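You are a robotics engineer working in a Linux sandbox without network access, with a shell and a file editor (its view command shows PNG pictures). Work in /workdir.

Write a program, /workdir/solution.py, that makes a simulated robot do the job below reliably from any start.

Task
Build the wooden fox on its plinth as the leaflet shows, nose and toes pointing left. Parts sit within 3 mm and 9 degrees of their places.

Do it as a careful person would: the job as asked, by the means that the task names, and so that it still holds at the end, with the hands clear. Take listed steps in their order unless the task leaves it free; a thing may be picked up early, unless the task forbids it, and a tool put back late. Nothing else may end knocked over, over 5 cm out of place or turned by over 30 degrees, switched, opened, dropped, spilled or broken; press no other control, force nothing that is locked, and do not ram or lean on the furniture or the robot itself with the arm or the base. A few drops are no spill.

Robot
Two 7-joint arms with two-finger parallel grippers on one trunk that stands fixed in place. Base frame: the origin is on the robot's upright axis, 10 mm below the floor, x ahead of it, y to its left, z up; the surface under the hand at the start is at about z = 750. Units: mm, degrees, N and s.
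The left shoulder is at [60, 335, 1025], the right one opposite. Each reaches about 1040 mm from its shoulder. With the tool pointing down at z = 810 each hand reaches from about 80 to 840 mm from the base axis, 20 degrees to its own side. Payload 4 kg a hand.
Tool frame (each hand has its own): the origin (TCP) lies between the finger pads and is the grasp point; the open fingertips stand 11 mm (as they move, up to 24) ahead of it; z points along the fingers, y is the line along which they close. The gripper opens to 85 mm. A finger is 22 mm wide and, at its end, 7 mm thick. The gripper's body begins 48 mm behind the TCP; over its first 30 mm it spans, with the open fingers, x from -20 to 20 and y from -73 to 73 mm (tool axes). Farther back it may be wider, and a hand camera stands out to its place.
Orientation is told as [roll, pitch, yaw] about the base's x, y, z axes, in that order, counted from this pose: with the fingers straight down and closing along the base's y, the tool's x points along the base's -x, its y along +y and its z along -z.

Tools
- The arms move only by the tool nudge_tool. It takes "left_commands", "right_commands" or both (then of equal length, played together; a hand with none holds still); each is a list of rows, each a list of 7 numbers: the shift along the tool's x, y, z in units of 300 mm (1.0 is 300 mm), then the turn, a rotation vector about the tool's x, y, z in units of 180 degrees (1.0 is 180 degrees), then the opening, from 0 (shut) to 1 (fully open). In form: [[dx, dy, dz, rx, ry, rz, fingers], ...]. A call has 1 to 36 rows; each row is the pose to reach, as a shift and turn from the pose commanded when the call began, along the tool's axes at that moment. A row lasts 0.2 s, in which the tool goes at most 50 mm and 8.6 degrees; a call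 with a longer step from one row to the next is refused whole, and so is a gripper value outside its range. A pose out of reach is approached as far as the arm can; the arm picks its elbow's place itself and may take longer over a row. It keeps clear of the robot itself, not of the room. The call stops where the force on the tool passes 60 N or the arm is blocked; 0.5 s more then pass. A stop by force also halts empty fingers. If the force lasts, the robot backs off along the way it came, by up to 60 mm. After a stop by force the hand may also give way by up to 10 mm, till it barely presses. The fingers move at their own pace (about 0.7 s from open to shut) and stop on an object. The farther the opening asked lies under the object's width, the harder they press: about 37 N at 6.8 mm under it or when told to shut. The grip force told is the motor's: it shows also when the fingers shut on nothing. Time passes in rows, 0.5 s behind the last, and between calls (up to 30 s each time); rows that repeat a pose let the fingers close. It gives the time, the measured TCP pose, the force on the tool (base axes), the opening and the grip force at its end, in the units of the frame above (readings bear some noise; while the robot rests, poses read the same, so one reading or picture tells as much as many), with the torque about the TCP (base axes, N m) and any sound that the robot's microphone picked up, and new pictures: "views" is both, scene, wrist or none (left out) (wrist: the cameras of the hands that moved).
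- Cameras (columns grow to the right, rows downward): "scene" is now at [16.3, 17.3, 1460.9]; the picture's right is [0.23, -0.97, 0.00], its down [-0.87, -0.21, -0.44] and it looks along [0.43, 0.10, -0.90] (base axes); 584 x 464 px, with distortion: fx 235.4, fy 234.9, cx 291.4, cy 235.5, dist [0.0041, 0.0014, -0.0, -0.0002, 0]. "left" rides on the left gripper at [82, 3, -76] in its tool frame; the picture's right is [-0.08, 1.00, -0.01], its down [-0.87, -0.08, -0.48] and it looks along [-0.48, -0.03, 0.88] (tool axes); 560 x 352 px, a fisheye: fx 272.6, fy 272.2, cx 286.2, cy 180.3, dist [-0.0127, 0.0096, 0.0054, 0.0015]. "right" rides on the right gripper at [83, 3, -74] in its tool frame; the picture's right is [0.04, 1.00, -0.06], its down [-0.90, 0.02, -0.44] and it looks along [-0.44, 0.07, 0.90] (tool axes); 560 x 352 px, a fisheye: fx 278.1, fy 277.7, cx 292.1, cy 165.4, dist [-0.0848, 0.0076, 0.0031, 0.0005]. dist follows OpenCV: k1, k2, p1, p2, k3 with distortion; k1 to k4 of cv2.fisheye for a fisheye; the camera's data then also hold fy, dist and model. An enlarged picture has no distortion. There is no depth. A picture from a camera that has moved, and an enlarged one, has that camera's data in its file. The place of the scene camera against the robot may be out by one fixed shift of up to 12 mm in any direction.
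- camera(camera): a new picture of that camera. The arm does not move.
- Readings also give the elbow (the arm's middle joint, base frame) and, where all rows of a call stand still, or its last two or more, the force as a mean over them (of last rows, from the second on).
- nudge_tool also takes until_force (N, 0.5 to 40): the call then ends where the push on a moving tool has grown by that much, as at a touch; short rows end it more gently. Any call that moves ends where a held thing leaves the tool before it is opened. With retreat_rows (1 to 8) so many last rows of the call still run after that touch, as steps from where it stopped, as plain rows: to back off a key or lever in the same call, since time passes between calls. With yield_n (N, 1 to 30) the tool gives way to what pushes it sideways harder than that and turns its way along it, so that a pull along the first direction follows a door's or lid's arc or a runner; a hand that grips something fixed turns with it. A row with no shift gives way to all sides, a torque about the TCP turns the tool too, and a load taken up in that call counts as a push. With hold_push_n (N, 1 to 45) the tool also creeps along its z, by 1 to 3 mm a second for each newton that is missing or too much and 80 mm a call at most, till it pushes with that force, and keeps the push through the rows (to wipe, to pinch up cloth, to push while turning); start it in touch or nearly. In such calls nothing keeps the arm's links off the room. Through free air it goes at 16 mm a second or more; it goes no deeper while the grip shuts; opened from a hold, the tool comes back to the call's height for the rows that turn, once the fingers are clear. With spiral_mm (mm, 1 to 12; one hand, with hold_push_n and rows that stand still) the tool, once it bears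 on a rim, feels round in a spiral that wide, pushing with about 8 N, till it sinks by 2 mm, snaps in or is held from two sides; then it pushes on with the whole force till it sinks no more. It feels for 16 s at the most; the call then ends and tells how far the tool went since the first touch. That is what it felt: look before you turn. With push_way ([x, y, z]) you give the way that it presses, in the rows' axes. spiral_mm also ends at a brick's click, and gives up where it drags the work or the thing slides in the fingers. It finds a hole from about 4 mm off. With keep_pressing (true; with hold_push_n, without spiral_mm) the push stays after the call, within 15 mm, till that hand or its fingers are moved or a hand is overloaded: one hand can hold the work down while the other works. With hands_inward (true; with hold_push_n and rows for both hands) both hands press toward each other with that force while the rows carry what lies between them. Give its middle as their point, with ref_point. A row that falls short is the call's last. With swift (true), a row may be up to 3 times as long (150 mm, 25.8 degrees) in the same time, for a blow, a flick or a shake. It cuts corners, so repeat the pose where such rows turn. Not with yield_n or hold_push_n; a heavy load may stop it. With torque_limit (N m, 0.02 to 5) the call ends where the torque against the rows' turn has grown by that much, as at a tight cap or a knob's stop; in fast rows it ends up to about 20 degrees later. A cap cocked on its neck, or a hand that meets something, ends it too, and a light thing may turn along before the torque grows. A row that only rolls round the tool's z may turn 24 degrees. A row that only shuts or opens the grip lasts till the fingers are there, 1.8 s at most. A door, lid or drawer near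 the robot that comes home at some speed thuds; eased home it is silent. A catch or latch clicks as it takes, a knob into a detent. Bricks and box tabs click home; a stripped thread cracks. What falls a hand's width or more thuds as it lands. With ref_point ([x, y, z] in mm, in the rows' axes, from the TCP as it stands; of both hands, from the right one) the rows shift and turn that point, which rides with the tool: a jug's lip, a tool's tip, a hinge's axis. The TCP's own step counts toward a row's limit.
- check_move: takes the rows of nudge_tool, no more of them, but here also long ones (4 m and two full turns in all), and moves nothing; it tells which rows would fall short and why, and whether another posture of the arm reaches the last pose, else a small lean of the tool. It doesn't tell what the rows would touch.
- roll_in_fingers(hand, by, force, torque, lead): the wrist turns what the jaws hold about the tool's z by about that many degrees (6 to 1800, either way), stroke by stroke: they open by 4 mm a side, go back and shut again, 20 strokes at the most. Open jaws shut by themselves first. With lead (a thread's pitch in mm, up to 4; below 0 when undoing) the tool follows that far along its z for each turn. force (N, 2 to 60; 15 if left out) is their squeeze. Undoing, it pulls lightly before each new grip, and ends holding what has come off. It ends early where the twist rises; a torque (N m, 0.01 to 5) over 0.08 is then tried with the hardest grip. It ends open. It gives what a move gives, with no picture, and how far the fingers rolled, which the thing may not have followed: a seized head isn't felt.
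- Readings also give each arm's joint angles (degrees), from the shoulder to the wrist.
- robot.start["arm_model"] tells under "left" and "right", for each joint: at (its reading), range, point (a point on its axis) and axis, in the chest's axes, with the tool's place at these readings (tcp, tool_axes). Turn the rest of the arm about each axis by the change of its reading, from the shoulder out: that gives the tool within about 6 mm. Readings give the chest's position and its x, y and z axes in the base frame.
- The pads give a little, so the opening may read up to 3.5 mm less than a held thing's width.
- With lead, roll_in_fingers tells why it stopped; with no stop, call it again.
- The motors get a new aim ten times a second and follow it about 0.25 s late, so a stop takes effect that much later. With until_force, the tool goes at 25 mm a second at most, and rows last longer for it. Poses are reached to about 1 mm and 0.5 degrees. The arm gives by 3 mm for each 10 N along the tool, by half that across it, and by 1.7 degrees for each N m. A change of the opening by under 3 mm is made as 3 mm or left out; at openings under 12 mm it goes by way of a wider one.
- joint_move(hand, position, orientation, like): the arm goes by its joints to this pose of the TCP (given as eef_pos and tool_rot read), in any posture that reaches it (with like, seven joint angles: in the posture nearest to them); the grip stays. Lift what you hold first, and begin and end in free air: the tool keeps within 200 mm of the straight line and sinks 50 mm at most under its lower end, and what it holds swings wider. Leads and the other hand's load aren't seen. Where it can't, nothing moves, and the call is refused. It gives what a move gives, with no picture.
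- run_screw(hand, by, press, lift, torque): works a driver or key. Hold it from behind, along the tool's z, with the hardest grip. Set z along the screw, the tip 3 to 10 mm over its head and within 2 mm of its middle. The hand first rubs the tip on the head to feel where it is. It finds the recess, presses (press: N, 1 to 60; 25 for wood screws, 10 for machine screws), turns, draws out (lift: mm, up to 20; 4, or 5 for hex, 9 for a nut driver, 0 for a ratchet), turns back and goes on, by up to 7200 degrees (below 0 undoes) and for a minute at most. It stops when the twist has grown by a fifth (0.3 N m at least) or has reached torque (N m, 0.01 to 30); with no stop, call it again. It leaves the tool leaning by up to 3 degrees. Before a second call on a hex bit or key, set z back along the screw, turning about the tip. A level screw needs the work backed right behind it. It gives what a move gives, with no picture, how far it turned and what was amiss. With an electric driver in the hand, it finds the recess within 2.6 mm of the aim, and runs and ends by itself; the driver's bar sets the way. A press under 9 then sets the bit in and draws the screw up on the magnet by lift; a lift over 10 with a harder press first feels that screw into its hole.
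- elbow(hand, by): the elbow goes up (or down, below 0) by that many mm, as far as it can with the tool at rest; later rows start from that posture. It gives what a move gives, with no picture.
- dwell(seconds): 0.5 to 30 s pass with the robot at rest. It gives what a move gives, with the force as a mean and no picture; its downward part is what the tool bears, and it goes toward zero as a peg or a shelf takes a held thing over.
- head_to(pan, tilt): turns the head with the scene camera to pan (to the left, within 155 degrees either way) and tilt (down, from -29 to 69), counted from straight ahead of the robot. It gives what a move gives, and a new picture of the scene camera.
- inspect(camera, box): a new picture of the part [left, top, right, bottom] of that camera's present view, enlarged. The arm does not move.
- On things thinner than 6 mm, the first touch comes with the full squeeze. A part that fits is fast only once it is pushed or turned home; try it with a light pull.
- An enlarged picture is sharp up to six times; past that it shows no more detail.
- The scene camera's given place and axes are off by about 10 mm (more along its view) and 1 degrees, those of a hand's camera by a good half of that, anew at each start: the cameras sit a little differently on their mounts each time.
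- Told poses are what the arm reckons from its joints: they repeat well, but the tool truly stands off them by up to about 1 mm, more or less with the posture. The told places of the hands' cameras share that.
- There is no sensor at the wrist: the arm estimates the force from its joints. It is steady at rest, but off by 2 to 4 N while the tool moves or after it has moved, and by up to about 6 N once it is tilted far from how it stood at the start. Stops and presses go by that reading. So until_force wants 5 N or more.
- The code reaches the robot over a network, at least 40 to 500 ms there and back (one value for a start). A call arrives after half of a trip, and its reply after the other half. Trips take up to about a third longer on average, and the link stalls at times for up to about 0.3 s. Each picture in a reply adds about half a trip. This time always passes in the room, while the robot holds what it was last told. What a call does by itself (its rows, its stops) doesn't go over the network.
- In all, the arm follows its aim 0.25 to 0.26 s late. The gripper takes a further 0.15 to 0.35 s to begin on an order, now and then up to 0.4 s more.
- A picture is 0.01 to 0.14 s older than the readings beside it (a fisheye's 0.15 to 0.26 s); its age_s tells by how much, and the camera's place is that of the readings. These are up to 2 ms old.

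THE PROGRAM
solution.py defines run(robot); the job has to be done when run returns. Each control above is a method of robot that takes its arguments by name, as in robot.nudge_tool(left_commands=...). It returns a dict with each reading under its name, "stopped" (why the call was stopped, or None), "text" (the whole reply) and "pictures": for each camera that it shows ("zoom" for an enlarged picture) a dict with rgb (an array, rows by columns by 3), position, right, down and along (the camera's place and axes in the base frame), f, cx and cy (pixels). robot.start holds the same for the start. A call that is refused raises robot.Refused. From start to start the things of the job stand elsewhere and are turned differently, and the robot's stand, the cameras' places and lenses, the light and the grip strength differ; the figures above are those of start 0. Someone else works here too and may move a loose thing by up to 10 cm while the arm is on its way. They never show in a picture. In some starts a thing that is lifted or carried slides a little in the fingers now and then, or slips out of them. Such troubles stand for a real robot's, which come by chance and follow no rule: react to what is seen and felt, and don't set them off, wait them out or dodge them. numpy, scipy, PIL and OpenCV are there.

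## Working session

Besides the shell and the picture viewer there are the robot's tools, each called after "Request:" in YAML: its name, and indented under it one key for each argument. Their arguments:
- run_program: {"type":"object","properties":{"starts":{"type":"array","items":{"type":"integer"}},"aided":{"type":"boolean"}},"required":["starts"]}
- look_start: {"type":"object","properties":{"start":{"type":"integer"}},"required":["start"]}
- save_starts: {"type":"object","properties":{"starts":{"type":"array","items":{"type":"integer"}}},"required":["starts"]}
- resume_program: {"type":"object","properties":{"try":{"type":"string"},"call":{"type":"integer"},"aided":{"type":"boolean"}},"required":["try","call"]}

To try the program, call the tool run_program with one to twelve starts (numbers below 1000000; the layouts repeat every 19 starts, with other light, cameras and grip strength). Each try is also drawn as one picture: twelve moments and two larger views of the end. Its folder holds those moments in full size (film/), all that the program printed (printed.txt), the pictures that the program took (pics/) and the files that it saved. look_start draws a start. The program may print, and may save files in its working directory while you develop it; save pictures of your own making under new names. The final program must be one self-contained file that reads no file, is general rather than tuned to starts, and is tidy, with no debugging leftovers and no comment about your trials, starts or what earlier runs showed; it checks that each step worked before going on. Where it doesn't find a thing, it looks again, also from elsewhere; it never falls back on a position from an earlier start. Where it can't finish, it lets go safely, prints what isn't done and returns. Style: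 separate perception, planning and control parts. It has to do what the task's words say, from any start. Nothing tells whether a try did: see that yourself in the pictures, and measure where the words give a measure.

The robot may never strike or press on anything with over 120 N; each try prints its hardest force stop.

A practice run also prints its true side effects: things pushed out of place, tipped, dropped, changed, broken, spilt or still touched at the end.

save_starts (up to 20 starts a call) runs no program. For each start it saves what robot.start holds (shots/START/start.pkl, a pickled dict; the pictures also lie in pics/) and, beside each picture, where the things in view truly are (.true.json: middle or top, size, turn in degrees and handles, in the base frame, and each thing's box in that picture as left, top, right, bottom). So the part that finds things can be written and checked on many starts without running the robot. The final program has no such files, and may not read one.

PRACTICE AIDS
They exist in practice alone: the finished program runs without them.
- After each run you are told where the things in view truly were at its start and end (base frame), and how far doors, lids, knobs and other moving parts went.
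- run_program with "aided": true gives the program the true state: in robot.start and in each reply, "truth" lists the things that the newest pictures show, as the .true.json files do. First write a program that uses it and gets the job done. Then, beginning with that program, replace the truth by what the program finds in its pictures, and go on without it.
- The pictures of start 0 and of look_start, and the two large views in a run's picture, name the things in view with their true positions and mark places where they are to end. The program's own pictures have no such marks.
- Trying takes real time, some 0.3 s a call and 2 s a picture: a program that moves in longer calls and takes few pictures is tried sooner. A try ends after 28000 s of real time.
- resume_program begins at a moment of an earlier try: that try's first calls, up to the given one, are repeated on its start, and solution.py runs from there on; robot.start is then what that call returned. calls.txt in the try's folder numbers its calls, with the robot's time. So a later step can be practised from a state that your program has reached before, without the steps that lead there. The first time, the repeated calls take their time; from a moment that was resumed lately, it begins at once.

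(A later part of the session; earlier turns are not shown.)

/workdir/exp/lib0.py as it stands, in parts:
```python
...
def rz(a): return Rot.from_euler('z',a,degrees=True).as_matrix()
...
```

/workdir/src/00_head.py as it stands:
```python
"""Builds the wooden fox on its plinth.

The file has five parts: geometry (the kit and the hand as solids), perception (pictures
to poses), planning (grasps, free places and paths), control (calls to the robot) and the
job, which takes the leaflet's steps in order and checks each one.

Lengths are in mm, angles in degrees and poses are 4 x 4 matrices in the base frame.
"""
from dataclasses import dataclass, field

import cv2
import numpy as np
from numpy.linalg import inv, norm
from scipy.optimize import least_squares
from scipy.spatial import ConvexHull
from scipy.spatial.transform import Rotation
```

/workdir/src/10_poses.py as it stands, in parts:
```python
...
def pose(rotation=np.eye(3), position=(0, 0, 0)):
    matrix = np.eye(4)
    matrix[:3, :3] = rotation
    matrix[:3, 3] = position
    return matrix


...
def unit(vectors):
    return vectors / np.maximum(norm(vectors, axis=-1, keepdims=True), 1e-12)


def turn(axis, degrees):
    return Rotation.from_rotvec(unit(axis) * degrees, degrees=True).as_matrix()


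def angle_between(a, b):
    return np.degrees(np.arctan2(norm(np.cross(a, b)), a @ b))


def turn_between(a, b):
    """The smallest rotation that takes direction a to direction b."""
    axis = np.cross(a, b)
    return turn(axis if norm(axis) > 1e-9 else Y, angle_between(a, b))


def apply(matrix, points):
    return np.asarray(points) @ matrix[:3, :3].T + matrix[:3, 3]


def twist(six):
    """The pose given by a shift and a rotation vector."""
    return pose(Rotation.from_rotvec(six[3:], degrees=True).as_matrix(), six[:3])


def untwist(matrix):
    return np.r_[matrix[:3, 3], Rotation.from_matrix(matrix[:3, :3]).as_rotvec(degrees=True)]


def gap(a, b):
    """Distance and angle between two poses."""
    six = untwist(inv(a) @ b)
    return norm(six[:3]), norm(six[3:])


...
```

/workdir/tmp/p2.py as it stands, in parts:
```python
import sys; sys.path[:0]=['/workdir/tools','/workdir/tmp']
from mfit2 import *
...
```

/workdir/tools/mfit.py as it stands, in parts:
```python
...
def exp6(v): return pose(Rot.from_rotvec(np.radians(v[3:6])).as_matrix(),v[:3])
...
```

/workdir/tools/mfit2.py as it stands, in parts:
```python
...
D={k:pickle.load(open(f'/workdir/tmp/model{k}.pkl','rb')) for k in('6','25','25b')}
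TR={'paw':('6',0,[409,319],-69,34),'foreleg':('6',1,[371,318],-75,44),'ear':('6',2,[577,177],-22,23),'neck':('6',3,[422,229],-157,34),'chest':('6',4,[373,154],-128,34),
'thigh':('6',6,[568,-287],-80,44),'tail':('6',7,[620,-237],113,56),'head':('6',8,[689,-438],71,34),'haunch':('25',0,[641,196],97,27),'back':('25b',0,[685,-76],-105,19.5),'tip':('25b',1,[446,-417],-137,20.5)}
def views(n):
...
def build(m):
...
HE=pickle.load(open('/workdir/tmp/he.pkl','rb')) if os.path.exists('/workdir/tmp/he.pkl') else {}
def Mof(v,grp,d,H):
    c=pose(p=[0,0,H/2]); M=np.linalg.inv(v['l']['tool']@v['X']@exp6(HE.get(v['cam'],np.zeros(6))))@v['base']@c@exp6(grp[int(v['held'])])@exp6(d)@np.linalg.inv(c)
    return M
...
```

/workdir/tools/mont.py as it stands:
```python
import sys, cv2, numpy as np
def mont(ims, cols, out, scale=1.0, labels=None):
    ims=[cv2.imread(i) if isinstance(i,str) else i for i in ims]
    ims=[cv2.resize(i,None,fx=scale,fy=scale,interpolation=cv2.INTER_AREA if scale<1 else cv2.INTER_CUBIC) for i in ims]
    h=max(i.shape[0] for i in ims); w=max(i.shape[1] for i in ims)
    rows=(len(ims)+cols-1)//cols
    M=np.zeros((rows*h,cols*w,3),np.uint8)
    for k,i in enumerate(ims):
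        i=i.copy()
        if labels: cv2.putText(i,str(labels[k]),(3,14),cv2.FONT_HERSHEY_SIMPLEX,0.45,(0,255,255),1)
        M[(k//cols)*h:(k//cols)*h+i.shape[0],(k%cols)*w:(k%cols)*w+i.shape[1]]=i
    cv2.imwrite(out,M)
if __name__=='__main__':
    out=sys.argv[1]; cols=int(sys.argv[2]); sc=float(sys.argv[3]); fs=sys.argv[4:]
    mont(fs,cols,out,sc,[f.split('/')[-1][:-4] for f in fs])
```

```bash
cd /workdir; cat > src/11_solids.py <<'E'

ORANGE, WHITE, BLACK, WOOD, GREY, BLUE = range(6)


@dataclass
class Solid:
    """A convex body: its corners and its faces' planes, whose normals point outward."""
    corners: np.ndarray
    planes: np.ndarray

    @classmethod
    def around(cls, corners):
        corners = np.array(corners, float)
        return cls(corners, np.unique(ConvexHull(corners).equations.round(5), axis=0))

    def at(self, place):
        return Solid(apply(place, self.corners), self.planes @ inv(place))

    def grown(self, margin):
        return Solid(self.corners, self.planes - [0, 0, 0, margin])

    def distance(self, points):
        """How far the points lie outside at least; below 0 inside."""
        return (points @ self.planes[:, :3].T + self.planes[:, 3]).max(axis=-1)

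    def hides(self, points, eye):
        near = points @ self.planes[:, :3].T + self.planes[:, 3] + 0.1
        change = self.planes[:, :3] @ eye + self.planes[:, 3] + 0.1 - near
        crossing = -near / np.where(change == 0, 1e-12, change)
        enters = np.where(change < 0, crossing, 0).max(axis=1, initial=0)
        return enters < np.where(change >= 0, crossing, 1).min(axis=1, initial=1)


def block(xs, ys, zs):
    return [(x, y, z) for x in xs for y in ys for z in zs]


def ring(z, front, rear, half_width, cut, side_cut=None):
    """One side of a rectangular cross-section with cut corners."""
    narrow = half_width - (side_cut or cut)
    return [(front, narrow, z), (front + cut, half_width, z), (rear - cut, half_width, z), (rear, narrow, z)]


@dataclass
class Design:
    """A piece of the kit at its nominal size. The origin lies in the bottom face, amid the
    sockets; x points to the fox's tail and z up. Corners and tenons are mirrored in y."""
    corners: list
    tenons: tuple = ()
    paint: object = lambda normal: ORANGE
    reversible: bool = False


TENON = block((-5.04, 5.04), (-3.54, 3.54), (0, 6.2)) + block((-3.62, 3.62), (-2.12, 2.12), (8.2,))

KIT = {
    "paw": Design(
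        ring(0, -18, 7.9, 8, 3.1) + ring(23.8, -7.9, 7.9, 8, 2.1) + [(-18, 4.2, 7), (-14.9, 8, 6.7)],
        [(0, 0)], lambda normal: BLACK),
    "foreleg": Design(
        ring(0, -8.4, 8.4, 8, 2.2) + ring(27.8, -11, 11, 8.5, 2) + block((-11, 11), (4.5,), (16.5,)),
        [(0, 0)], reversible=True),
    "thigh": Design(
        ring(0, -9, 9, 8, 2.1) + ring(27.8, -17, 12.9, 8.5, 3) + [(-17.9, 4.5, 15.9)], [(0, 0)]),
    "chest": Design(
        ring(0, -17, 40.4, 26, 3) + ring(23.8, -24.9, 41.4, 24, 8.1) + block((-15, 27), (27,), (13,))
        + [(-29, 8, 13)], [(-10, 0), (24, 0)],
        lambda normal: WHITE if normal[0] < -0.5 or (normal[2] < 0 and normal[0] < 0.1) else ORANGE),
    "haunch": Design(
        ring(0, -36, 15, 26, 3.2) + ring(23.8, -37.5, 24, 24, 8) + block((-27.5, 16), (27,), (12.9,))
        + [(25.9, 10, 12.8)], [(-20, 0), (10, 0)]),
    "back": Design(
        ring(0, -33.9, 33.9, 22.9, 4) + ring(9.9, -33.9, 33.9, 21.9, 11.9, 8)
        + [(0, 9, 18), (-24, 0, 19), (24, 0, 19)], reversible=True),
    "neck": Design(
        ring(0, -15, 16, 17, 5) + ring(23.8, -20, 12, 16, 5) + block((-9, 3), (18,), (12,))
        + [(-21, 4, 12)], [(-4, 0)], lambda normal: ORANGE if normal[0] > 0.2 else WHITE),
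    "head": Design(
        ring(0, -17, 14, 16, 6) + ring(27.8, -13, 11.1, 22, 3) + block((-8, 9), (26,), (9, 18.9))
        + [(18, 0, 14.8), (-46.3, 1, 6.1), (-46.3, 1, 10.5), (-43.4, 3.2, 4.7), (-43.4, 3.2, 10.5)],
        [(-1, 13)],
        lambda normal: WHITE if normal[2] < (-0.03 if normal[0] > 0 else -0.3) else ORANGE),
    "ear": Design(
        ring(0, -8, 8, 8.5, 1.7) + ring(10.9, -8, 8, 8.5, 1.7, 4) + [(0, 0, 31.8)],
        paint=lambda normal: BLACK if normal[2] > 0.25 else ORANGE, reversible=True),
    "tail": Design(
        ring(0, -12.9, 14.1, 12, 4) + ring(39.8, -5, 25, 16, 6) + block((1, 12), (17,), (21.8,))
        + [(23, 5, 21.8)], [(10, 0)]),
    "tip": Design(
        ring(0, -14.9, 14.9, 15.9, 6) + [(-11, 5.2, 11.7), (-1.8, 15, 11.7), (7, 15, 11.7),
                                         (16, 5.2, 11.7), (12.1, 0, 39.3)], paint=lambda normal: WHITE),
}

PLINTH = Design(block((-52, 124), (37,), (0, 18)), [(0, 18), (80, 18)], lambda normal: GREY)


class Shape:
    """A design at the size of this kit, with points along its edges and over its faces."""

    def __init__(self, name, design, scale=1.0):
        self.name, self.scale, self.reversible = name, scale, design.reversible
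        side = np.array(design.corners, float)
        body = np.unique(np.vstack([side, side * [1, -1, 1]]), axis=0) * scale
        self.height = body[:, 2].max()
        feet = sorted({(x * scale, s * y * scale, self.height) for x, y in design.tenons for s in (1, -1)})
        self.solids = [Solid.around(body)] + [Solid.around(np.array(TENON) * scale + f) for f in feet]
        self.corners = np.vstack([solid.corners for solid in self.solids])
        paints = [design.paint] + [lambda normal: WOOD] * len(feet)
        hulls = [ConvexHull(solid.corners) for solid in self.solids]
        self.centre = self._centre_of_mass(hulls[0])
        self.radius = norm(self.corners - self.centre, axis=1).max()
        self._sample_edges(hulls, paints)
        self._sample_faces(hulls, paints)
        self.rests = self._resting_turns()

    @staticmethod
    def _centre_of_mass(hull):
        inside = hull.points.mean(axis=0)
        triangles = hull.points[hull.simplices] - inside
        return inside + np.average(triangles.sum(axis=1) / 4, axis=0, weights=abs(np.linalg.det(triangles)))

    def _sample_edges(self, hulls, paints):
        self.spacing = np.clip(self.radius / 20, 1.0, 2.5)
        points, normals, colours = [], [], []
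        for hull, paint in zip(hulls, paints):
            for face, corner in np.argwhere(hull.neighbors > np.arange(len(hull.neighbors))[:, None]):
                pair = hull.equations[[face, hull.neighbors[face, corner]], :3]
                a, b = hull.points[np.delete(hull.simplices[face], corner)]
                count = int(norm(b - a) / self.spacing) if angle_between(*pair) > 2 else 0
                points += [a + (b - a) * (k + 0.5) / count for k in range(count)]
                normals += [pair] * count
                colours += [[paint(pair[0]), paint(pair[1])]] * count
        self.edge_points, self.edge_normals, self.edge_paints = map(np.array, (points, normals, colours))

    def _sample_faces(self, hulls, paints, count=720):
        triangles = np.vstack([hull.points[hull.simplices] for hull in hulls])
        normals = np.vstack([hull.equations[:, :3] for hull in hulls])
        colours = np.array([paint(n) for hull, paint in zip(hulls, paints) for n in hull.equations[:, :3]])
        areas = norm(np.cross(triangles[:, 1] - triangles[:, 0], triangles[:, 2] - triangles[:, 0]), axis=1) / 2
        chance = np.random.default_rng(0)
        faces = chance.choice(len(areas), 8 * count, p=areas / areas.sum())
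        points = np.einsum("ij,ijk->ik", chance.dirichlet((1, 1, 1), len(faces)), triangles[faces])
        # Farthest-point order: every leading part of the list covers the surface evenly.
        chosen, nearest = [], np.full(len(points), np.inf)
        for _ in range(count):
            chosen.append(nearest.argmax())
            nearest = np.minimum(nearest, ((points - points[chosen[-1]]) ** 2).sum(axis=1))
        self.face_points = points[chosen]
        self.face_normals, self.face_paints = normals[faces[chosen]], colours[faces[chosen]]
        self.area = areas.sum()

    def _resting_turns(self):
        """One rotation for each face on which the piece can rest, the upright one first."""
        hull = Solid.around(self.corners)
        downs = [-Z]
        for normal, depth in zip(hull.planes[:, :3], hull.planes @ np.r_[self.centre, 1]):
            stable = hull.distance(self.centre - depth * normal) < 1e-3
            if stable and min(angle_between(normal, down) for down in downs) > 8:
                downs.append(normal)
        return [turn_between(down, -Z) for down in downs]


def fingertip(width):
    """How far the fingertips stand ahead of the TCP at this opening."""
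    return np.interp(width, (0, 15, 25, 40, 55, 70, 85), (23.5, 23.8, 23.6, 22, 19.4, 15.7, 10.4))


@lru_cache(maxsize=None)
def hand_solids(width):
    """The hand in the tool frame: pads, finger backs, links, palm, camera and wrist."""
    tip, half = fingertip(width), width / 2
    pad = (block((-11, 11), (half, half + 7), (tip - 40, tip - 4))
           + block((-9.7, 9.7), (half, half + 7), (tip - 1.3,)) + block((-7, 7), (half, half + 7), (tip,)))
    back = (block((-8, 8), (half + 5, half + 13), (tip - 40, tip - 10))
            + block((-8, 8), (half + 5, half + 11), (tip - 5,)))
    link = (block((-13, 13), (half, half + 15), (tip - 38,))
            + block((-20, 20), (half / 2, half + 32), (tip - 54,)) + block((-20, 20), (0, 73), (-50, -80)))
    fingers = [np.array(piece) * [1, side, 1] for piece in (pad, back, link) for side in (1, -1)]
    palm = block((-40, 40), (-60, 60), (-150, -78))
    camera = block((40, 108), (-25, 25), (-115, -58))
    wrist = block((-50, 50), (-50, 50), (-360, -140)) + block((80,), (-48, 48), (-190, -135))
    return [Solid.around(corners) for corners in fingers + [palm, camera, wrist]]

E
cat > src/20_views.py <<'E'

# ======================================================================================
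# Perception
# ======================================================================================

def ramp(values, low, high):
    return np.clip((values - low) / (high - low), 0, 1)


def warmth(rgb):
    return np.log((rgb[..., 0] + 6.0) / (rgb[..., 2] + 6.0))


def told_frame(picture):
    axes = np.array([picture["right"], picture["down"], picture["along"]]).T
    return pose(Rotation.from_matrix(axes).as_matrix(), picture["position"])


class Camera:
    """What is known of one camera: its lens, the error of its told pose and its colour cast."""

    def __init__(self, name, picture):
        self.name, self.lens = name, picture
        self.correction = np.eye(4)
        self.board_warmth, self.table_warmth = -0.3, 0.3

    def box_around(self, points):
        """The box of the whole picture that holds these points of the camera's frame, or None."""
        lens = self.lens
        matrix = np.array([[lens["f"], 0, lens["cx"]], [0, lens.get("fy", lens["f"]), lens["cy"]], [0, 0, 1]])
        model = cv2.fisheye if lens.get("model") == "fisheye" else cv2
        points = np.maximum(points, [-np.inf, -np.inf, 1])[:, None]
        distortion = np.array(lens.get("dist", np.zeros(4)), float)
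        pixels = model.projectPoints(points, np.zeros(3), np.zeros(3), matrix, distortion)[0][:, 0]
        low = np.maximum(pixels.min(axis=0), 0).astype(int)
        high = np.minimum(pixels.max(axis=0), lens["rgb"].shape[1::-1]).astype(int)
        return low.tolist() + high.tolist() if (high - low).min() > 24 else None


class View:
    """A picture without distortion, and the solids of the robot that may stand in it."""

    def __init__(self, picture, camera, covers=()):
        self.camera, self.covers = camera, list(covers)
        self.told = told_frame(picture)
        self.focal = picture["f"]
        self.middle = np.array([picture["cx"], picture["cy"]]) - 0.5
        self.rgb = cv2.GaussianBlur(picture["rgb"].astype(np.float32), (0, 0), 0.6)
        self.size = np.array(self.rgb.shape[1::-1])

    @property
    def frame(self):
        return self.told @ self.camera.correction

    @property
    def eye(self):
        return self.frame[:3, 3]

    def project(self, points):
        local = apply(inv(self.frame), points)
        return local[..., :2] / np.maximum(local[..., 2:], 1) * self.focal + self.middle

    def on_plane(self, pixels, height):
        """Where the lines of sight through these pixels meet a level plane."""
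        rays = (np.asarray(pixels) - self.middle) / self.focal @ self.frame[:3, :2].T + self.frame[:3, 2]
        return self.eye + rays * (height - self.eye[2]) / np.minimum(rays[..., 2:], -1e-3)

    def pixel_size(self, point):
        return max(apply(inv(self.frame), point)[2], 1) / self.focal

    def inside(self, pixels, border=2):
        return ((pixels > border) & (pixels < self.size - 1 - border)).all(axis=-1)

    def silhouette(self, solids):
        mask = np.zeros(self.rgb.shape[:2], np.uint8)
        for solid in solids:
            pixels = self.project(solid.corners).clip(-2e4, 2e4).round().astype(np.int32)
            cv2.fillConvexPoly(mask, cv2.convexHull(pixels), 1)
        return mask

    @cached_property
    def paints(self):
        """For each pixel, how well it agrees with each paint, from 0 to 1."""
        smooth = cv2.GaussianBlur(self.rgb, (0, 0), 0.8)
        board, table = self.camera.board_warmth, self.camera.table_warmth
        tone = (warmth(smooth) - board) / (table - board)
        heat = warmth(smooth) - table
        value = smooth.max(axis=2)
        light = np.log((value + 6) / (np.percentile(value[::4, ::4], 75) + 6))
        black = ramp(light, -0.6, -1.0) * ramp(heat, 0.55, 0.2)
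        orange = ramp(heat, 0.35, 0.65) * ramp(light, -2.3, -1.8)
        white = ramp(tone, 0.2, 0.35) * ramp(tone, 0.85, 0.7) * ramp(light, -0.9, -0.55)
        wood = ramp(tone, 0.75, 1.0) * ramp(heat, 1.0, 0.6) * (1 - black)
        grey = ramp(tone, 0.9, 0.7) * np.maximum(ramp(tone, 0.1, 0.25), ramp(light, -0.3, -0.6))
        return np.dstack([orange, white, black, wood, grey, ramp(tone, 0.5, 0.2)]).astype(np.float32)

    @cached_property
    def pyramid(self):
        levels = [(self.rgb, self.paints)]
        for _ in range(3):
            levels.append(tuple(cv2.pyrDown(layer) for layer in levels[-1]))
        return levels


def sample(image, pixels):
    return cv2.remap(image, pixels.astype(np.float32), None, cv2.INTER_LINEAR, borderMode=cv2.BORDER_REPLICATE)

E
cat > src/21_fitting.py <<'E'

@dataclass(eq=False)
class Thing:
    """A shape at a pose. The covariance is that of a twist in its own frame; the match tells
    from 0 to 1 how well the last picture bore it out, and seen how much of it that showed."""
    shape: Shape
    pose: np.ndarray
    covariance: np.ndarray = None
    match: float = 0.0
    seen: float = 0.0

    @property
    def centre(self):
        return apply(self.pose, self.shape.centre)

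    @property
    def corners(self):
        return apply(self.pose, self.shape.corners)

    @property
    def solids(self):
        return [solid.at(self.pose) for solid in self.shape.solids]

    @property
    def tilt(self):
        return angle_between(self.pose[:3, 2], Z)

    def spread(self, shifts, turns, axes=np.eye(3)):
        """The covariance for errors along and about the given axes, through the centre."""
        local = self.pose[:3, :3].T @ axes
        lever = np.radians(np.cross(self.shape.centre, local.T).T)
        change = np.block([[local, lever], [np.zeros((3, 3)), local]])
        change = change * np.r_[np.broadcast_to(shifts, 3), np.broadcast_to(turns, 3)]
        return change @ change.T

    def unsure(self, shifts, turns, axes=np.eye(3)):
        return Thing(self.shape, self.pose, self.spread(shifts, turns, axes))


def solids_of(things):
    return [solid for thing in things for solid in thing.solids]


def in_the_way(solids, thing, eye):
    """Those solids that may stand between the eye and the thing."""
    line, found = thing.centre - eye, []
    for solid in solids:
        middle = solid.corners.mean(axis=0)
        share = np.clip((middle - eye) @ line / (line @ line), 0, 1)
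        if norm(middle - eye - share * line) < norm(solid.corners - middle, axis=1).max() + thing.shape.radius:
            found.append(solid)
    return found


def unhidden(points, solids, eye):
    clear = np.ones(len(points), bool)
    for solid in solids:
        clear &= ~solid.hides(points, eye)
    return clear


class Outline:
    """The points of a thing's edges that a view shows, with the paints on their two sides."""

    def __init__(self, view, thing, covers):
        shape, eye = thing.shape, view.eye
        sight = unit(apply(inv(thing.pose), eye) - shape.edge_points)
        facing = np.einsum("ijk,ik->ij", shape.edge_normals, sight)
        rim = (facing.min(axis=1) <= 0) & (facing.max(axis=1) > 0)
        strong = rim | (shape.edge_paints[:, 0] != shape.edge_paints[:, 1])
        along = np.cross(shape.edge_normals[:, 0], shape.edge_normals[:, 1])
        weight = np.where(strong, 1, 0.7 * ramp(norm(along, axis=1), 0.25, 0.8))
        points = apply(thing.pose, shape.edge_points)
        kept = np.flatnonzero((rim | (facing.min(axis=1) > 0.15)) & (weight > 0))
        kept = kept[unhidden(points[kept], thing.solids, eye)]
        whole = weight[kept].sum()
        kept = kept[view.inside(view.project(points[kept]))]
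        kept = kept[unhidden(points[kept], covers, eye)]

        front = facing[kept].argmax(axis=1)
        self.weight, self.rim, self.strong = weight[kept], rim[kept], strong[kept]
        self.seen = self.weight.sum() / max(whole, 1)
        self.inner, self.outer = shape.edge_paints[kept, front], shape.edge_paints[kept, 1 - front]
        self.pixels = view.project(points[kept])
        to_camera = inv(view.frame) @ thing.pose
        local = apply(to_camera, shape.edge_points[kept])
        across = np.cross(local, along[kept] @ to_camera[:3, :3].T) * (1 - 2 * front)[:, None]
        across /= norm(across[:, :2], axis=1, keepdims=True)
        self.normals = across[:, :2]
        gain = across @ to_camera[:3, :3] * view.focal / local[:, 2:]
        self.jacobian = np.hstack([gain, np.radians(np.cross(shape.edge_points[kept], gain))])

    def candidates(self, view, level):
        """Colour steps across each edge point: offsets in pixels, contrast and agreement in paint."""
        rgb, paints = view.pyramid[level]
        steps = np.arange(-14, 15)
        grid = self.pixels[:, None] / 2 ** level + self.normals[:, None] * steps[:, None]
        aside = 1.5 * self.normals[:, None, ::-1] * [1, -1]
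        profile = (sample(rgb, grid - aside) + sample(rgb, grid) + sample(rgb, grid + aside)) / 3
        change = norm(profile[:, 2:] - profile[:, :-2], axis=2)
        before, peak, after = change[:, :-2], change[:, 1:-1], change[:, 2:]
        offsets = steps[2:-2] + (0.5 * (before - after) / np.minimum(before - 2 * peak + after, -1e-6)).clip(-1, 1)
        is_peak = (peak >= before) & (peak > after) & (peak > 0.3 * cv2.dilate(peak, np.ones((1, 7))))
        contrast = is_peak * np.maximum(peak - 3 * np.percentile(change, 25), 0) / (profile[:, 2:-2].max(axis=2) + 30)
        tints, rows = sample(paints, grid), np.arange(len(grid))
        inner = tints[rows, :-4, self.inner]
        outer = np.where(self.rim[:, None], 1 - tints[rows, 4:, self.inner], tints[rows, 4:, self.outer])
        return offsets * 2 ** level, contrast, (0.1 + 0.9 * inner) * (0.35 + 0.65 * outer)


def paint_agreement(view, thing, covers):
    """The share of the thing's visible surface that shows the paint that it should have."""
    shape = thing.shape
    points = apply(thing.pose, shape.face_points)
    facing = np.einsum("ij,ij->i", shape.face_normals @ thing.pose[:3, :3].T, unit(view.eye - points))
    pixels = view.project(points)
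    kept = np.flatnonzero((facing > 0) & view.inside(pixels))
    kept = kept[unhidden(points[kept], thing.solids + covers, view.eye)]
    columns, rows = pixels[kept].round().astype(int).T
    return view.paints[rows, columns, shape.face_paints[kept]] @ facing[kept] / max(facing[kept].sum(), 1)


def fit(view, guess, others=()):
    """Moves the guess, within its covariance, till its edges lie on those of the picture."""
    shape = guess.shape
    covers = in_the_way(view.covers + solids_of(others), guess, view.eye)
    pixel = view.pixel_size(guess.centre)
    noise = np.hypot(0.1 / pixel, 0.3)
    prior = inv(guess.covariance)
    thing, outline = Thing(shape, guess.pose), Outline(view, guess, covers)
    if len(outline.weight) < 12:
        return Thing(shape, guess.pose, guess.covariance)
    doubt = np.sqrt(np.einsum("ij,jk,ik->i", outline.jacobian, guess.covariance, outline.jacobian).mean())
    top = int(np.clip(np.ceil(np.log2(doubt / 6)), 0, 3))
    passes = [(top, (7, 5, 4, 3))] + [(level, (4, 3, 2, 1.5)) for level in range(top, -1, -1)]
    for level, widths in passes + [(0, (2.5 * noise, 2 * noise, 2 * noise))]:
        offsets, contrast, agreement = outline.candidates(view, level)
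        scores = (contrast / (contrast + 0.08) * agreement) ** 2
        weight = outline.weight * np.where(outline.strong, 1, 0.5 ** level) * shape.spacing / 5
        moved, step = untwist(inv(guess.pose) @ thing.pose), np.zeros(6)
        for width in widths:
            misses = (offsets - (outline.jacobian @ step)[:, None]) / (width * 2 ** level)
            odds = scores * np.exp(-misses ** 2 / 2)
            total = odds.sum(axis=1) + 1e-12
            trust = weight * total / (total + 0.04) / max(noise, 0.3 * width * 2 ** level) ** 2
            information = prior + outline.jacobian.T @ (outline.jacobian * trust[:, None])
            pull = outline.jacobian.T @ (trust * (odds * offsets).sum(axis=1) / total)
            step = np.linalg.solve(information, pull - prior @ moved)
        found = (ramp(contrast, 0, 0.04) * np.exp(-misses ** 2 / 2)).max(axis=1)
        thing.match = np.average(found, weights=outline.weight)
        thing.pose = thing.pose @ twist(step)
        outline = Outline(view, thing, covers)
        if len(outline.weight) < 12:
            return Thing(shape, guess.pose, guess.covariance)
    thing.covariance, thing.seen = inv(information), outline.seen
    thing.match *= ramp(paint_agreement(view, thing, covers), 0.1, 0.75)
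    return thing

E
sed -i 's/^from dataclasses import dataclass, field/from dataclasses import dataclass\nfrom functools import cached_property, lru_cache/' src/00_head.py
cat > tools/dev.py <<'E'
"""loads src/ as one namespace for offline work"""
import glob,sys,pickle,time,json
sys.path.insert(0,'/workdir/tools')
from mont import mont
for _f in sorted(glob.glob('/workdir/src/*.py')): exec(compile(open(_f).read(),_f,'exec'))
np.set_printoptions(precision=2,suppress=True,linewidth=200)
def draw(view,things,others=(),gamma=0.7,text=True,r=8):
    im=np.ascontiguousarray((255*(view.rgb[...,::-1].clip(0,255)/255)**gamma).astype(np.uint8))
    for t in things:
        o=Outline(view,t,in_the_way(view.covers+solids_of([x for x in others if x is not t]),t,view.eye))
        for q in o.pixels: cv2.circle(im,(int(q[0]*8),int(q[1]*8)),r,(0,255,0),-1,cv2.LINE_AA,3)
        if text and len(o.pixels): cv2.putText(im,f'{t.shape.name} {t.match:.2f}',(int(o.pixels[:,0].min()),max(30,int(o.pixels[:,1].min())-4)),0,0.55,(255,0,255),2)
    return im
E
cat > tmp/t1.py <<'E'
import sys; sys.path.insert(0,'/workdir/tools')
from dev import *
L=pickle.load(open('/workdir/runs/011_start6/log.pkl','rb'))
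sh=Shape('plinth',PLINTH); ims=[]
for i,l in enumerate(L[9:26]):
    cam=Camera('x',None); cam.board_warmth=np.percentile(warmth(l['pic']['rgb']),30); cam.table_warmth=cam.board_warmth+0.55
    v=View(l['pic'],cam); t0=time.time()
    g=Thing(sh,pose(turn(Z,-88),[575,-22,742])).unsure(12,3)
    t=fit(v,g); print(i,untwist(t.pose),round(t.match,2),round(t.seen,2),round(time.time()-t0,2)); ims.append(draw(v,[t]))
mont(ims[:12],4,'/workdir/tmp/a.png',0.75)
E
python3 tmp/t1.py
```

```text
0 [588.46 -14.73 749.27   1.82 -10.76 -90.2 ] 0.51 1.0 0.07
1 [582.46 -19.5  754.98   0.22  -4.72 -89.05] 0.49 1.0 0.05
2 [581.54 -15.44 750.6    5.41  -6.21 -87.61] 0.35 0.97 0.05
3 [575.69 -29.9  760.97   1.12  -0.5  -87.42] 0.63 1.0 0.05
4 [584.15 -22.83 756.03  -3.19  -6.01 -88.79] 0.5 0.94 0.04
5 [584.34 -19.8  750.96  -0.95 -10.49 -89.34] 0.46 1.0 0.04
6 [582.17 -19.33 747.84  -9.1    2.21 -84.94] 0.37 1.0 0.05
7 [586.47 -24.9  759.77  -3.62  -5.36 -86.45] 0.35 1.0 0.04
8 [589.78 -22.77 759.5    2.68   3.66 -87.24] 0.44 0.99 0.04
9 [584.51 -19.34 760.21   3.17   1.34 -86.25] 0.47 0.96 0.05
10 [586.17 -15.21 759.27   1.42  -1.64 -87.08] 0.54 0.79 0.04
11 [587.65 -15.94 748.63   5.76  -5.9  -86.9 ] 0.48 0.99 0.05
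12 [597.39 -25.16 736.21   1.78 -10.28 -90.03] 0.44 1.0 0.05
13 [595.99 -17.43 743.32   0.18  -2.98 -88.22] 0.48 1.0 0.05
14 [588.86 -25.92 754.89   0.35  -0.27 -87.17] 0.66 1.0 0.05
15 [594.1  -22.18 745.54  -2.37  -4.33 -88.22] 0.4 1.0 0.05
16 [594.88 -18.08 746.48   3.51  -6.08 -87.79] 0.56 1.0 0.05
```

View /workdir/tmp/a.png

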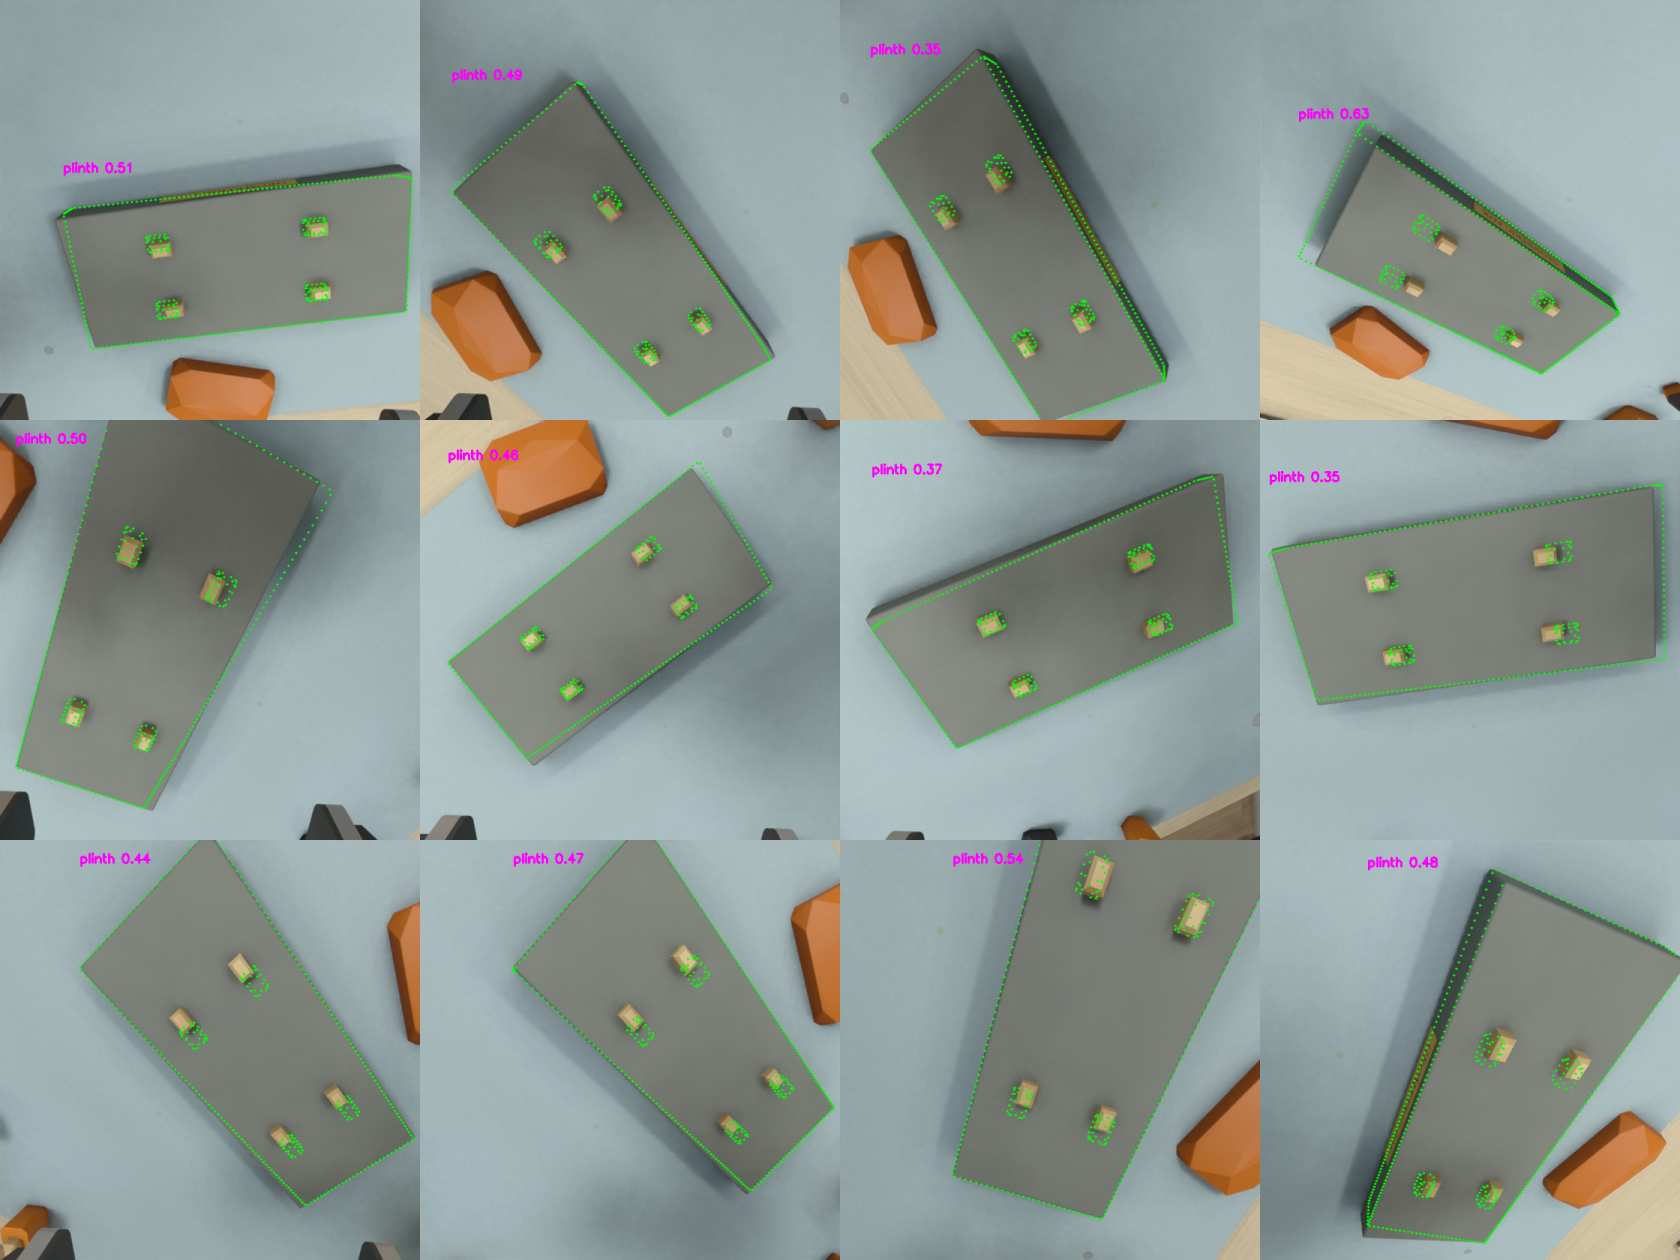

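```bash
cd /workdir; cat > tmp/t2.py <<'E'
import sys; sys.path.insert(0,'/workdir/tools')
from dev import *
L=pickle.load(open('/workdir/runs/011_start6/log.pkl','rb'))
V=[]
cams={h:Camera(h,None) for h in('left','right')}
for i,l in enumerate(L[9:26]):
    cam=cams[l['hand']]; cam.board_warmth=np.percentile(warmth(l['pic']['rgb']),30); cam.table_warmth=cam.board_warmth+0.55
    V.append(View(l['pic'],cam))
def ev(p,T=None):
    sh=Shape('plinth',Design(block((p[0],p[1]),(p[2],),(16-p[3],16)),[(0,p[5]),(p[4],p[5])],lambda n:GREY))
    F=[fit(v,Thing(sh,pose(turn(Z,-88),[585,-20,742])).unsure(8,1) if T is None else Thing(sh,T[i].pose).unsure(1,.5)) for i,v in enumerate(V)]
    return np.mean([f.match for f in F]),F
p=np.array([-50,130,40,16,80,18.]); best,F=ev(p); print(best)
for st in (2,2,1,.5,.25,.12):
    for k in (0,1,2,3)+((4,5) if st<1 else ()):
        for s in(1,-1):
            while 1:
                q=p.copy(); q[k]+=s*st; m,G=ev(q,F if st<1 else None)
                if m>best: best,p,F=m,q,G
                else: break
    print(st,p,round(best,3))
for f in F: print(untwist(f.pose),round(f.match,2))
mont([draw(v,[f]) for v,f in zip(V,F)][:4],4,'/workdir/tmp/a.png',0.85)
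E
time python3 tmp/t2.py
```

```text
0.6428168694584839
2 [-48. 132.  40.  18.  80.  18.] 0.791
2 [-48. 132.  40.  18.  80.  18.] 0.791
1 [-48. 132.  40.  18.  80.  18.] 0.791
0.5 [-48.  131.5  40.   17.   80.   18. ] 0.809
0.25 [-47.75 131.5   40.    16.75  80.    18.  ] 0.81
0.12 [-47.75 131.5   39.88  17.11  80.12  18.  ] 0.814
[585.7  -11.38 751.59   0.02  -0.59 -87.33] 0.87
[582.64 -12.56 751.68   0.74   0.17 -87.29] 0.9
[580.95 -11.37 750.59   0.43   0.33 -87.01] 0.82
[578.55 -21.49 757.65   0.25   2.98 -86.37] 0.45
[582.39 -16.38 751.58   0.32   0.77 -87.26] 0.9
[581.12 -15.87 751.33  -0.41   1.21 -87.21] 0.76
[585.66 -15.72 751.78  -0.25   0.53 -87.46] 0.93
[583.68 -17.43 751.32   0.03   0.21 -87.27] 0.87
[588.08 -16.79 750.95  -0.64  -0.21 -87.28] 0.92
[585.66 -15.49 751.79  -1.29   0.57 -87.57] 0.86
[587.85 -13.48 750.24  -0.9   -0.31 -87.29] 0.89
[585.73 -11.62 751.47  -0.65  -0.29 -87.28] 0.85
[593.54 -22.18 740.4   -0.37   0.01 -87.19] 0.84
[595.87 -10.42 740.64   0.04   0.29 -87.15] 0.87
[592.11 -17.67 751.65  -0.62   3.03 -86.15] 0.58
[595.58 -12.29 739.    -0.17   0.18 -87.18] 0.74
[594.73  -9.62 741.26  -0.35   0.39 -87.14] 0.8
real	0m24.681s
user	0m24.308s
sys	0m0.272s
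```

View /workdir/tmp/a.png

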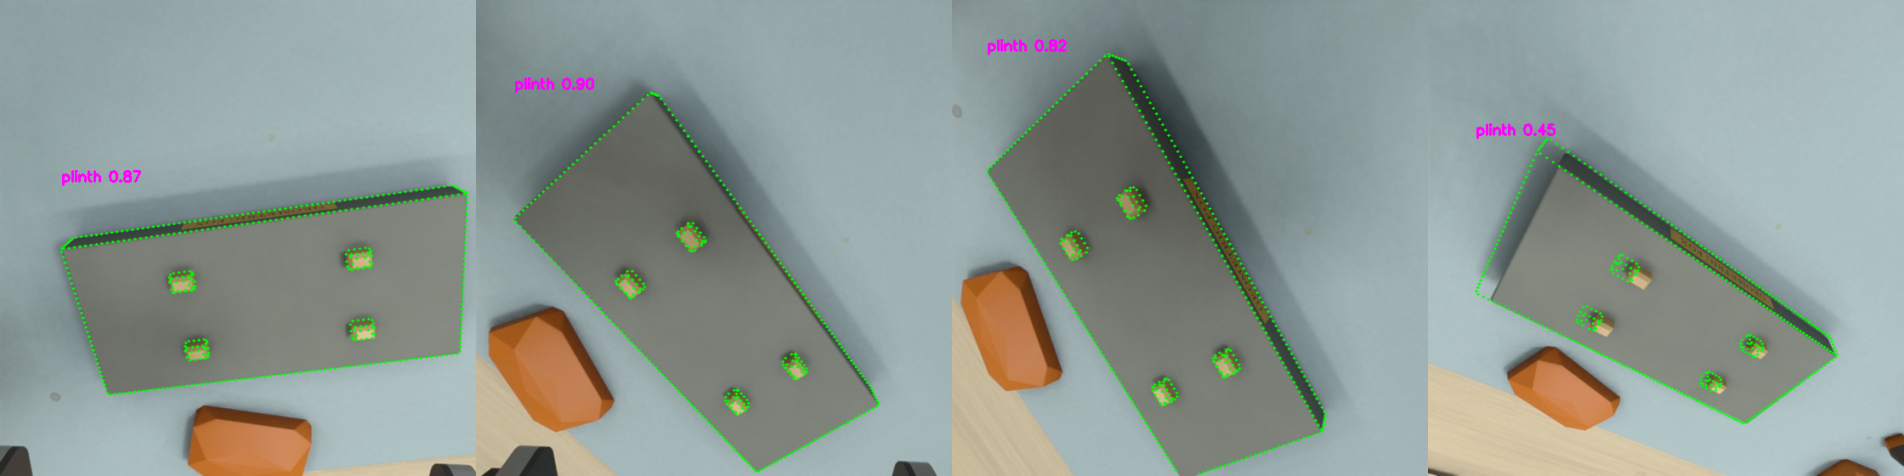

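```bash
cd /workdir; python3 - <<'E'
import re
s=open('src/21_fitting.py').read()
a=s.index('    def candidates'); b=s.index('def paint_agreement')
s=s[:a]+'''    def candidates(self, view, reach, most=5):
        """The likeliest colour steps across each edge point: offsets in pixels, contrasts, scores."""
        steps = np.arange(-reach - 2, reach + 3, dtype=np.float32)
        normals = self.normals.astype(np.float32)[:, None]
        grid = self.pixels.astype(np.float32)[:, None] + normals * steps[:, None]
        aside = normals[..., ::-1] * np.float32([1.5, -1.5])
        profile = sum(sample(view.rgb, grid + side * aside) for side in (-1, 0, 1)) / 3
        difference = profile[:, 2:] - profile[:, :-2]
        change = np.sqrt(np.einsum("ijk,ijk->ij", difference, difference))
        before, peak, after = change[:, :-2], change[:, 1:-1], change[:, 2:]
        offsets = steps[2:-2] + (0.5 * (before - after) / np.minimum(before - 2 * peak + after, -1e-6)).clip(-1, 1)
        is_peak = (peak >= before) & (peak > after) & (peak > 0.3 * cv2.dilate(peak, np.ones((1, 7))))
        brightness = np.maximum(profile[:, 2:-2, 0], profile[:, 2:-2, 2]) + 30
        contrast = is_peak * np.maximum(peak - 3 * np.percentile(change[::4], 25), 0) / brightness
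        tints, rows = sample(view.paints, grid), np.arange(len(grid))
        inner = tints[rows, :-4, self.inner]
        outer = np.where(self.rim[:, None], 1 - tints[rows, 4:, self.inner], tints[rows, 4:, self.outer])
        scores = (contrast / (contrast + 0.08) * (0.1 + 0.9 * inner) * (0.35 + 0.65 * outer)) ** 2
        best = np.argpartition(-scores, most, axis=1)[:, :most]
        return [table[rows[:, None], best] for table in (offsets, contrast, scores)]


'''+s[b:]
a=s.index('def fit(')
s=s[:a]+'''TRIAL_STEPS = 1.2 * np.random.default_rng(0).standard_normal((400, 6))


def fit(view, guess, others=()):
    """Moves the guess, within its covariance, till its edges lie on those of the picture."""
    covers = in_the_way(view.covers + solids_of(others), guess, view.eye)
    thing, outline = Thing(guess.shape, guess.pose), Outline(view, guess, covers)
    unseen = Thing(guess.shape, guess.pose, guess.covariance)
    if len(outline.weight) < 12:
        return unseen
    noise = np.hypot(0.1 / view.pixel_size(guess.centre), 0.3)
    doubt = np.sqrt(np.einsum("ij,jk,ik->i", outline.jacobian, guess.covariance, outline.jacobian).mean())
    prior, widest = inv(guess.covariance), np.clip(0.5 * doubt, 3 * noise, 25)
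    for width in np.geomspace(widest, 2.5 * noise, 4):
        offsets, contrast, scores = outline.candidates(view, int(max(6, 5 * width)))
        weight = outline.weight * np.where(outline.strong, 1, 2.5 * noise / width) * guess.shape.spacing / 5
        moved, step = untwist(inv(guess.pose) @ thing.pose), np.zeros(6)
        if width == widest:
            trials = TRIAL_STEPS @ np.linalg.cholesky(guess.covariance).T
            misses = (offsets[::3] - (trials @ outline.jacobian[::3].T)[..., None].astype(np.float32)) / width
            step = trials[((np.sqrt(scores[::3]) / (1 + 2 * misses ** 2)).max(axis=2) @ weight[::3]).argmax()]
        for narrowed in width * np.array([1, 0.9, 0.8, 0.7]):
            nearness = np.exp(-((offsets - (outline.jacobian @ step)[:, None]) / narrowed) ** 2 / 2)
            total = (scores * nearness).sum(axis=1) + 1e-12
            trust = weight * total / (total + 0.04) / max(noise, 0.3 * narrowed) ** 2
            information = prior + outline.jacobian.T @ (outline.jacobian * trust[:, None])
            pull = outline.jacobian.T @ (trust * (scores * nearness * offsets).sum(axis=1) / total)
            step = np.linalg.solve(information, pull - prior @ moved)
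        thing.match = np.average((ramp(contrast, 0, 0.04) * nearness).max(axis=1), weights=outline.weight)
        thing.pose = thing.pose @ twist(step)
        outline = Outline(view, thing, covers)
        if len(outline.weight) < 12:
            return unseen
    thing.covariance, thing.seen = inv(information), outline.seen
    thing.match *= ramp(paint_agreement(view, thing, covers), 0.1, 0.75)
    return thing

'''
open('src/21_fitting.py','w').write(s)
s=open('src/20_views.py').read()
a=s.index('    @cached_property\n    def pyramid'); b=s.index('def sample')
s=s[:a].rstrip()+'\n\n\n'+s[b:]
open('src/20_views.py','w').write(s)
s=open('src/11_solids.py').read()
s=s.replace('block((-52, 124), (37,), (0, 18))','block((-47.9, 131.8), (39.9,), (0, 17))')
open('src/11_solids.py','w').write(s)
E
cat > tmp/mkbench.py <<'E'
import sys; sys.path[:0]=['/workdir/tools','/workdir/tmp']
from mfit2 import *
B=[]
for n in TR:
    m,st=pickle.load(open(f'/workdir/tmp/m_{n}.pkl','rb')); S=build(m)[0]; Hh=S[0][:,2].max(); sx=np.mean([q[0] for q in m['s']])
    for i,v in enumerate(views(n)):
        M=Mof(v,st[0],st[1][i],Hh)@pose(p=[sx,0,0]); C=v['l']['tool']@v['X']@exp6(HE.get(v['cam'],np.zeros(6)))
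        if not v['held']: B.append(dict(name=n,j=v['j'],pic=v['l']['pic'],M=M,C=C,cam=v['cam'],tool=v['l']['tool']))
    k,i,c,yw,gz=TR[n]
    for j in(0,1):
        l=D[k]['log'][27*i+j]; cam=k[:2]+l['hand']; C=l['tool']@D[k]['X'][l['hand']]@exp6(HE.get(cam,np.zeros(6)))
        B.append(dict(name=n,j=j,pic=l['pic'],C=C,M=np.linalg.inv(C)@pose(rz(yw),[*c,742+j*(900-gz)])@pose(p=[sx,0,0]),cam=cam,tool=l['tool']))
pickle.dump(B,open('/workdir/tmp/bench.pkl','wb'))
E
python3 tmp/mkbench.py; cat > tmp/t3.py <<'E'
import sys; sys.path.insert(0,'/workdir/tools')
from dev import *
B=pickle.load(open('/workdir/tmp/bench.pkl','rb')); t0=time.time(); S={n:Shape(n,d) for n,d in KIT.items()}; print('shapes',time.time()-t0,{n:len(s.rests) for n,s in S.items()})
rng=np.random.default_rng(1); ims=[]
for n in KIT:
    R=[];t0=time.time()
    for b in B:
        if b['name']!=n: continue
        cam=Camera('x',None); cam.board_warmth={'6left':-.18,'6right':-.14,'25left':-.26,'25right':-.25}[b['cam']]; cam.table_warmth=cam.board_warmth+0.52
        w=int(np.ptp(S[n].corners[:,1]))
        v=View(b['pic'],cam,[s.grown(1).at(b['tool']) for s in hand_solids({0:min(85,w+22),1:w}.get(b['j'],85))[:6]]); v.told=b['C']; T=Thing(S[n],b['C']@b['M'])
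        if b['j']<2:
            f=fit(v,T.unsure(3,4))
            if b['j']: ims.append(draw(v,[f],r=14))
            continue
        ref=fit(v,T.unsure(1,2))
        for k in range(4):
            g=Thing(S[n],T.pose@twist(rng.multivariate_normal(np.zeros(6),T.spread(2,(3,3,5))))).unsure(2.5,(4,4,6)); f=fit(v,g)
            R.append([*gap(ref.pose,f.pose),f.match,ref.match,*gap(ref.pose,T.pose)])
    R=np.array(R); bad=(R[:,0]>0.7)|(R[:,1]>1.5)
    print(n,'fail',bad.sum(),'/',len(R),'bad match',R[bad,2],'ref match',np.percentile(R[:,3],[0,50]),'ref vs bundle',np.percentile(R[:,4:],[50,100],axis=0).T.ravel(),round((time.time()-t0)/62*1000),'ms')
mont(ims,4,'/workdir/tmp/a.png',0.7)
E
python3 tmp/t3.py
```

```text
shapes 0.9699516296386719 {'paw': 8, 'foreleg': 14, 'thigh': 9, 'chest': 13, 'haunch': 14, 'back': 7, 'neck': 23, 'head': 17, 'ear': 9, 'tail': 18, 'tip': 10}
paw fail 0 / 48 bad match [] ref match [0.76 0.82] ref vs bundle [0.37 0.81 0.56 1.11] 21 ms
foreleg fail 0 / 48 bad match [] ref match [0.85 0.92] ref vs bundle [0.21 0.59 0.51 0.8 ] 20 ms
thigh fail 1 / 48 bad match [0.48] ref match [0.81 0.87] ref vs bundle [0.53 0.72 0.47 0.72] 20 ms
chest fail 0 / 48 bad match [] ref match [0.76 0.83] ref vs bundle [0.35 0.7  0.36 0.64] 21 ms
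haunch fail 0 / 48 bad match [] ref match [0.85 0.9 ] ref vs bundle [0.3  0.72 0.19 0.27] 21 ms
back fail 0 / 48 bad match [] ref match [0.9  0.93] ref vs bundle [0.94 2.66 1.39 1.69] 19 ms
neck fail 0 / 48 bad match [] ref match [0.84 0.91] ref vs bundle [0.55 0.82 0.37 0.7 ] 23 ms
head fail 0 / 48 bad match [] ref match [0.75 0.81] ref vs bundle [0.65 1.09 0.38 0.59] 22 ms
ear fail 0 / 48 bad match [] ref match [0.72 0.85] ref vs bundle [0.19 0.69 0.49 0.74] 19 ms
tail fail 1 / 48 bad match [0.48] ref match [0.78 0.87] ref vs bundle [0.72 1.01 0.37 0.84] 20 ms
tip fail 0 / 48 bad match [] ref match [0.78 0.89] ref vs bundle [0.97 3.73 1.16 1.95] 18 ms
```

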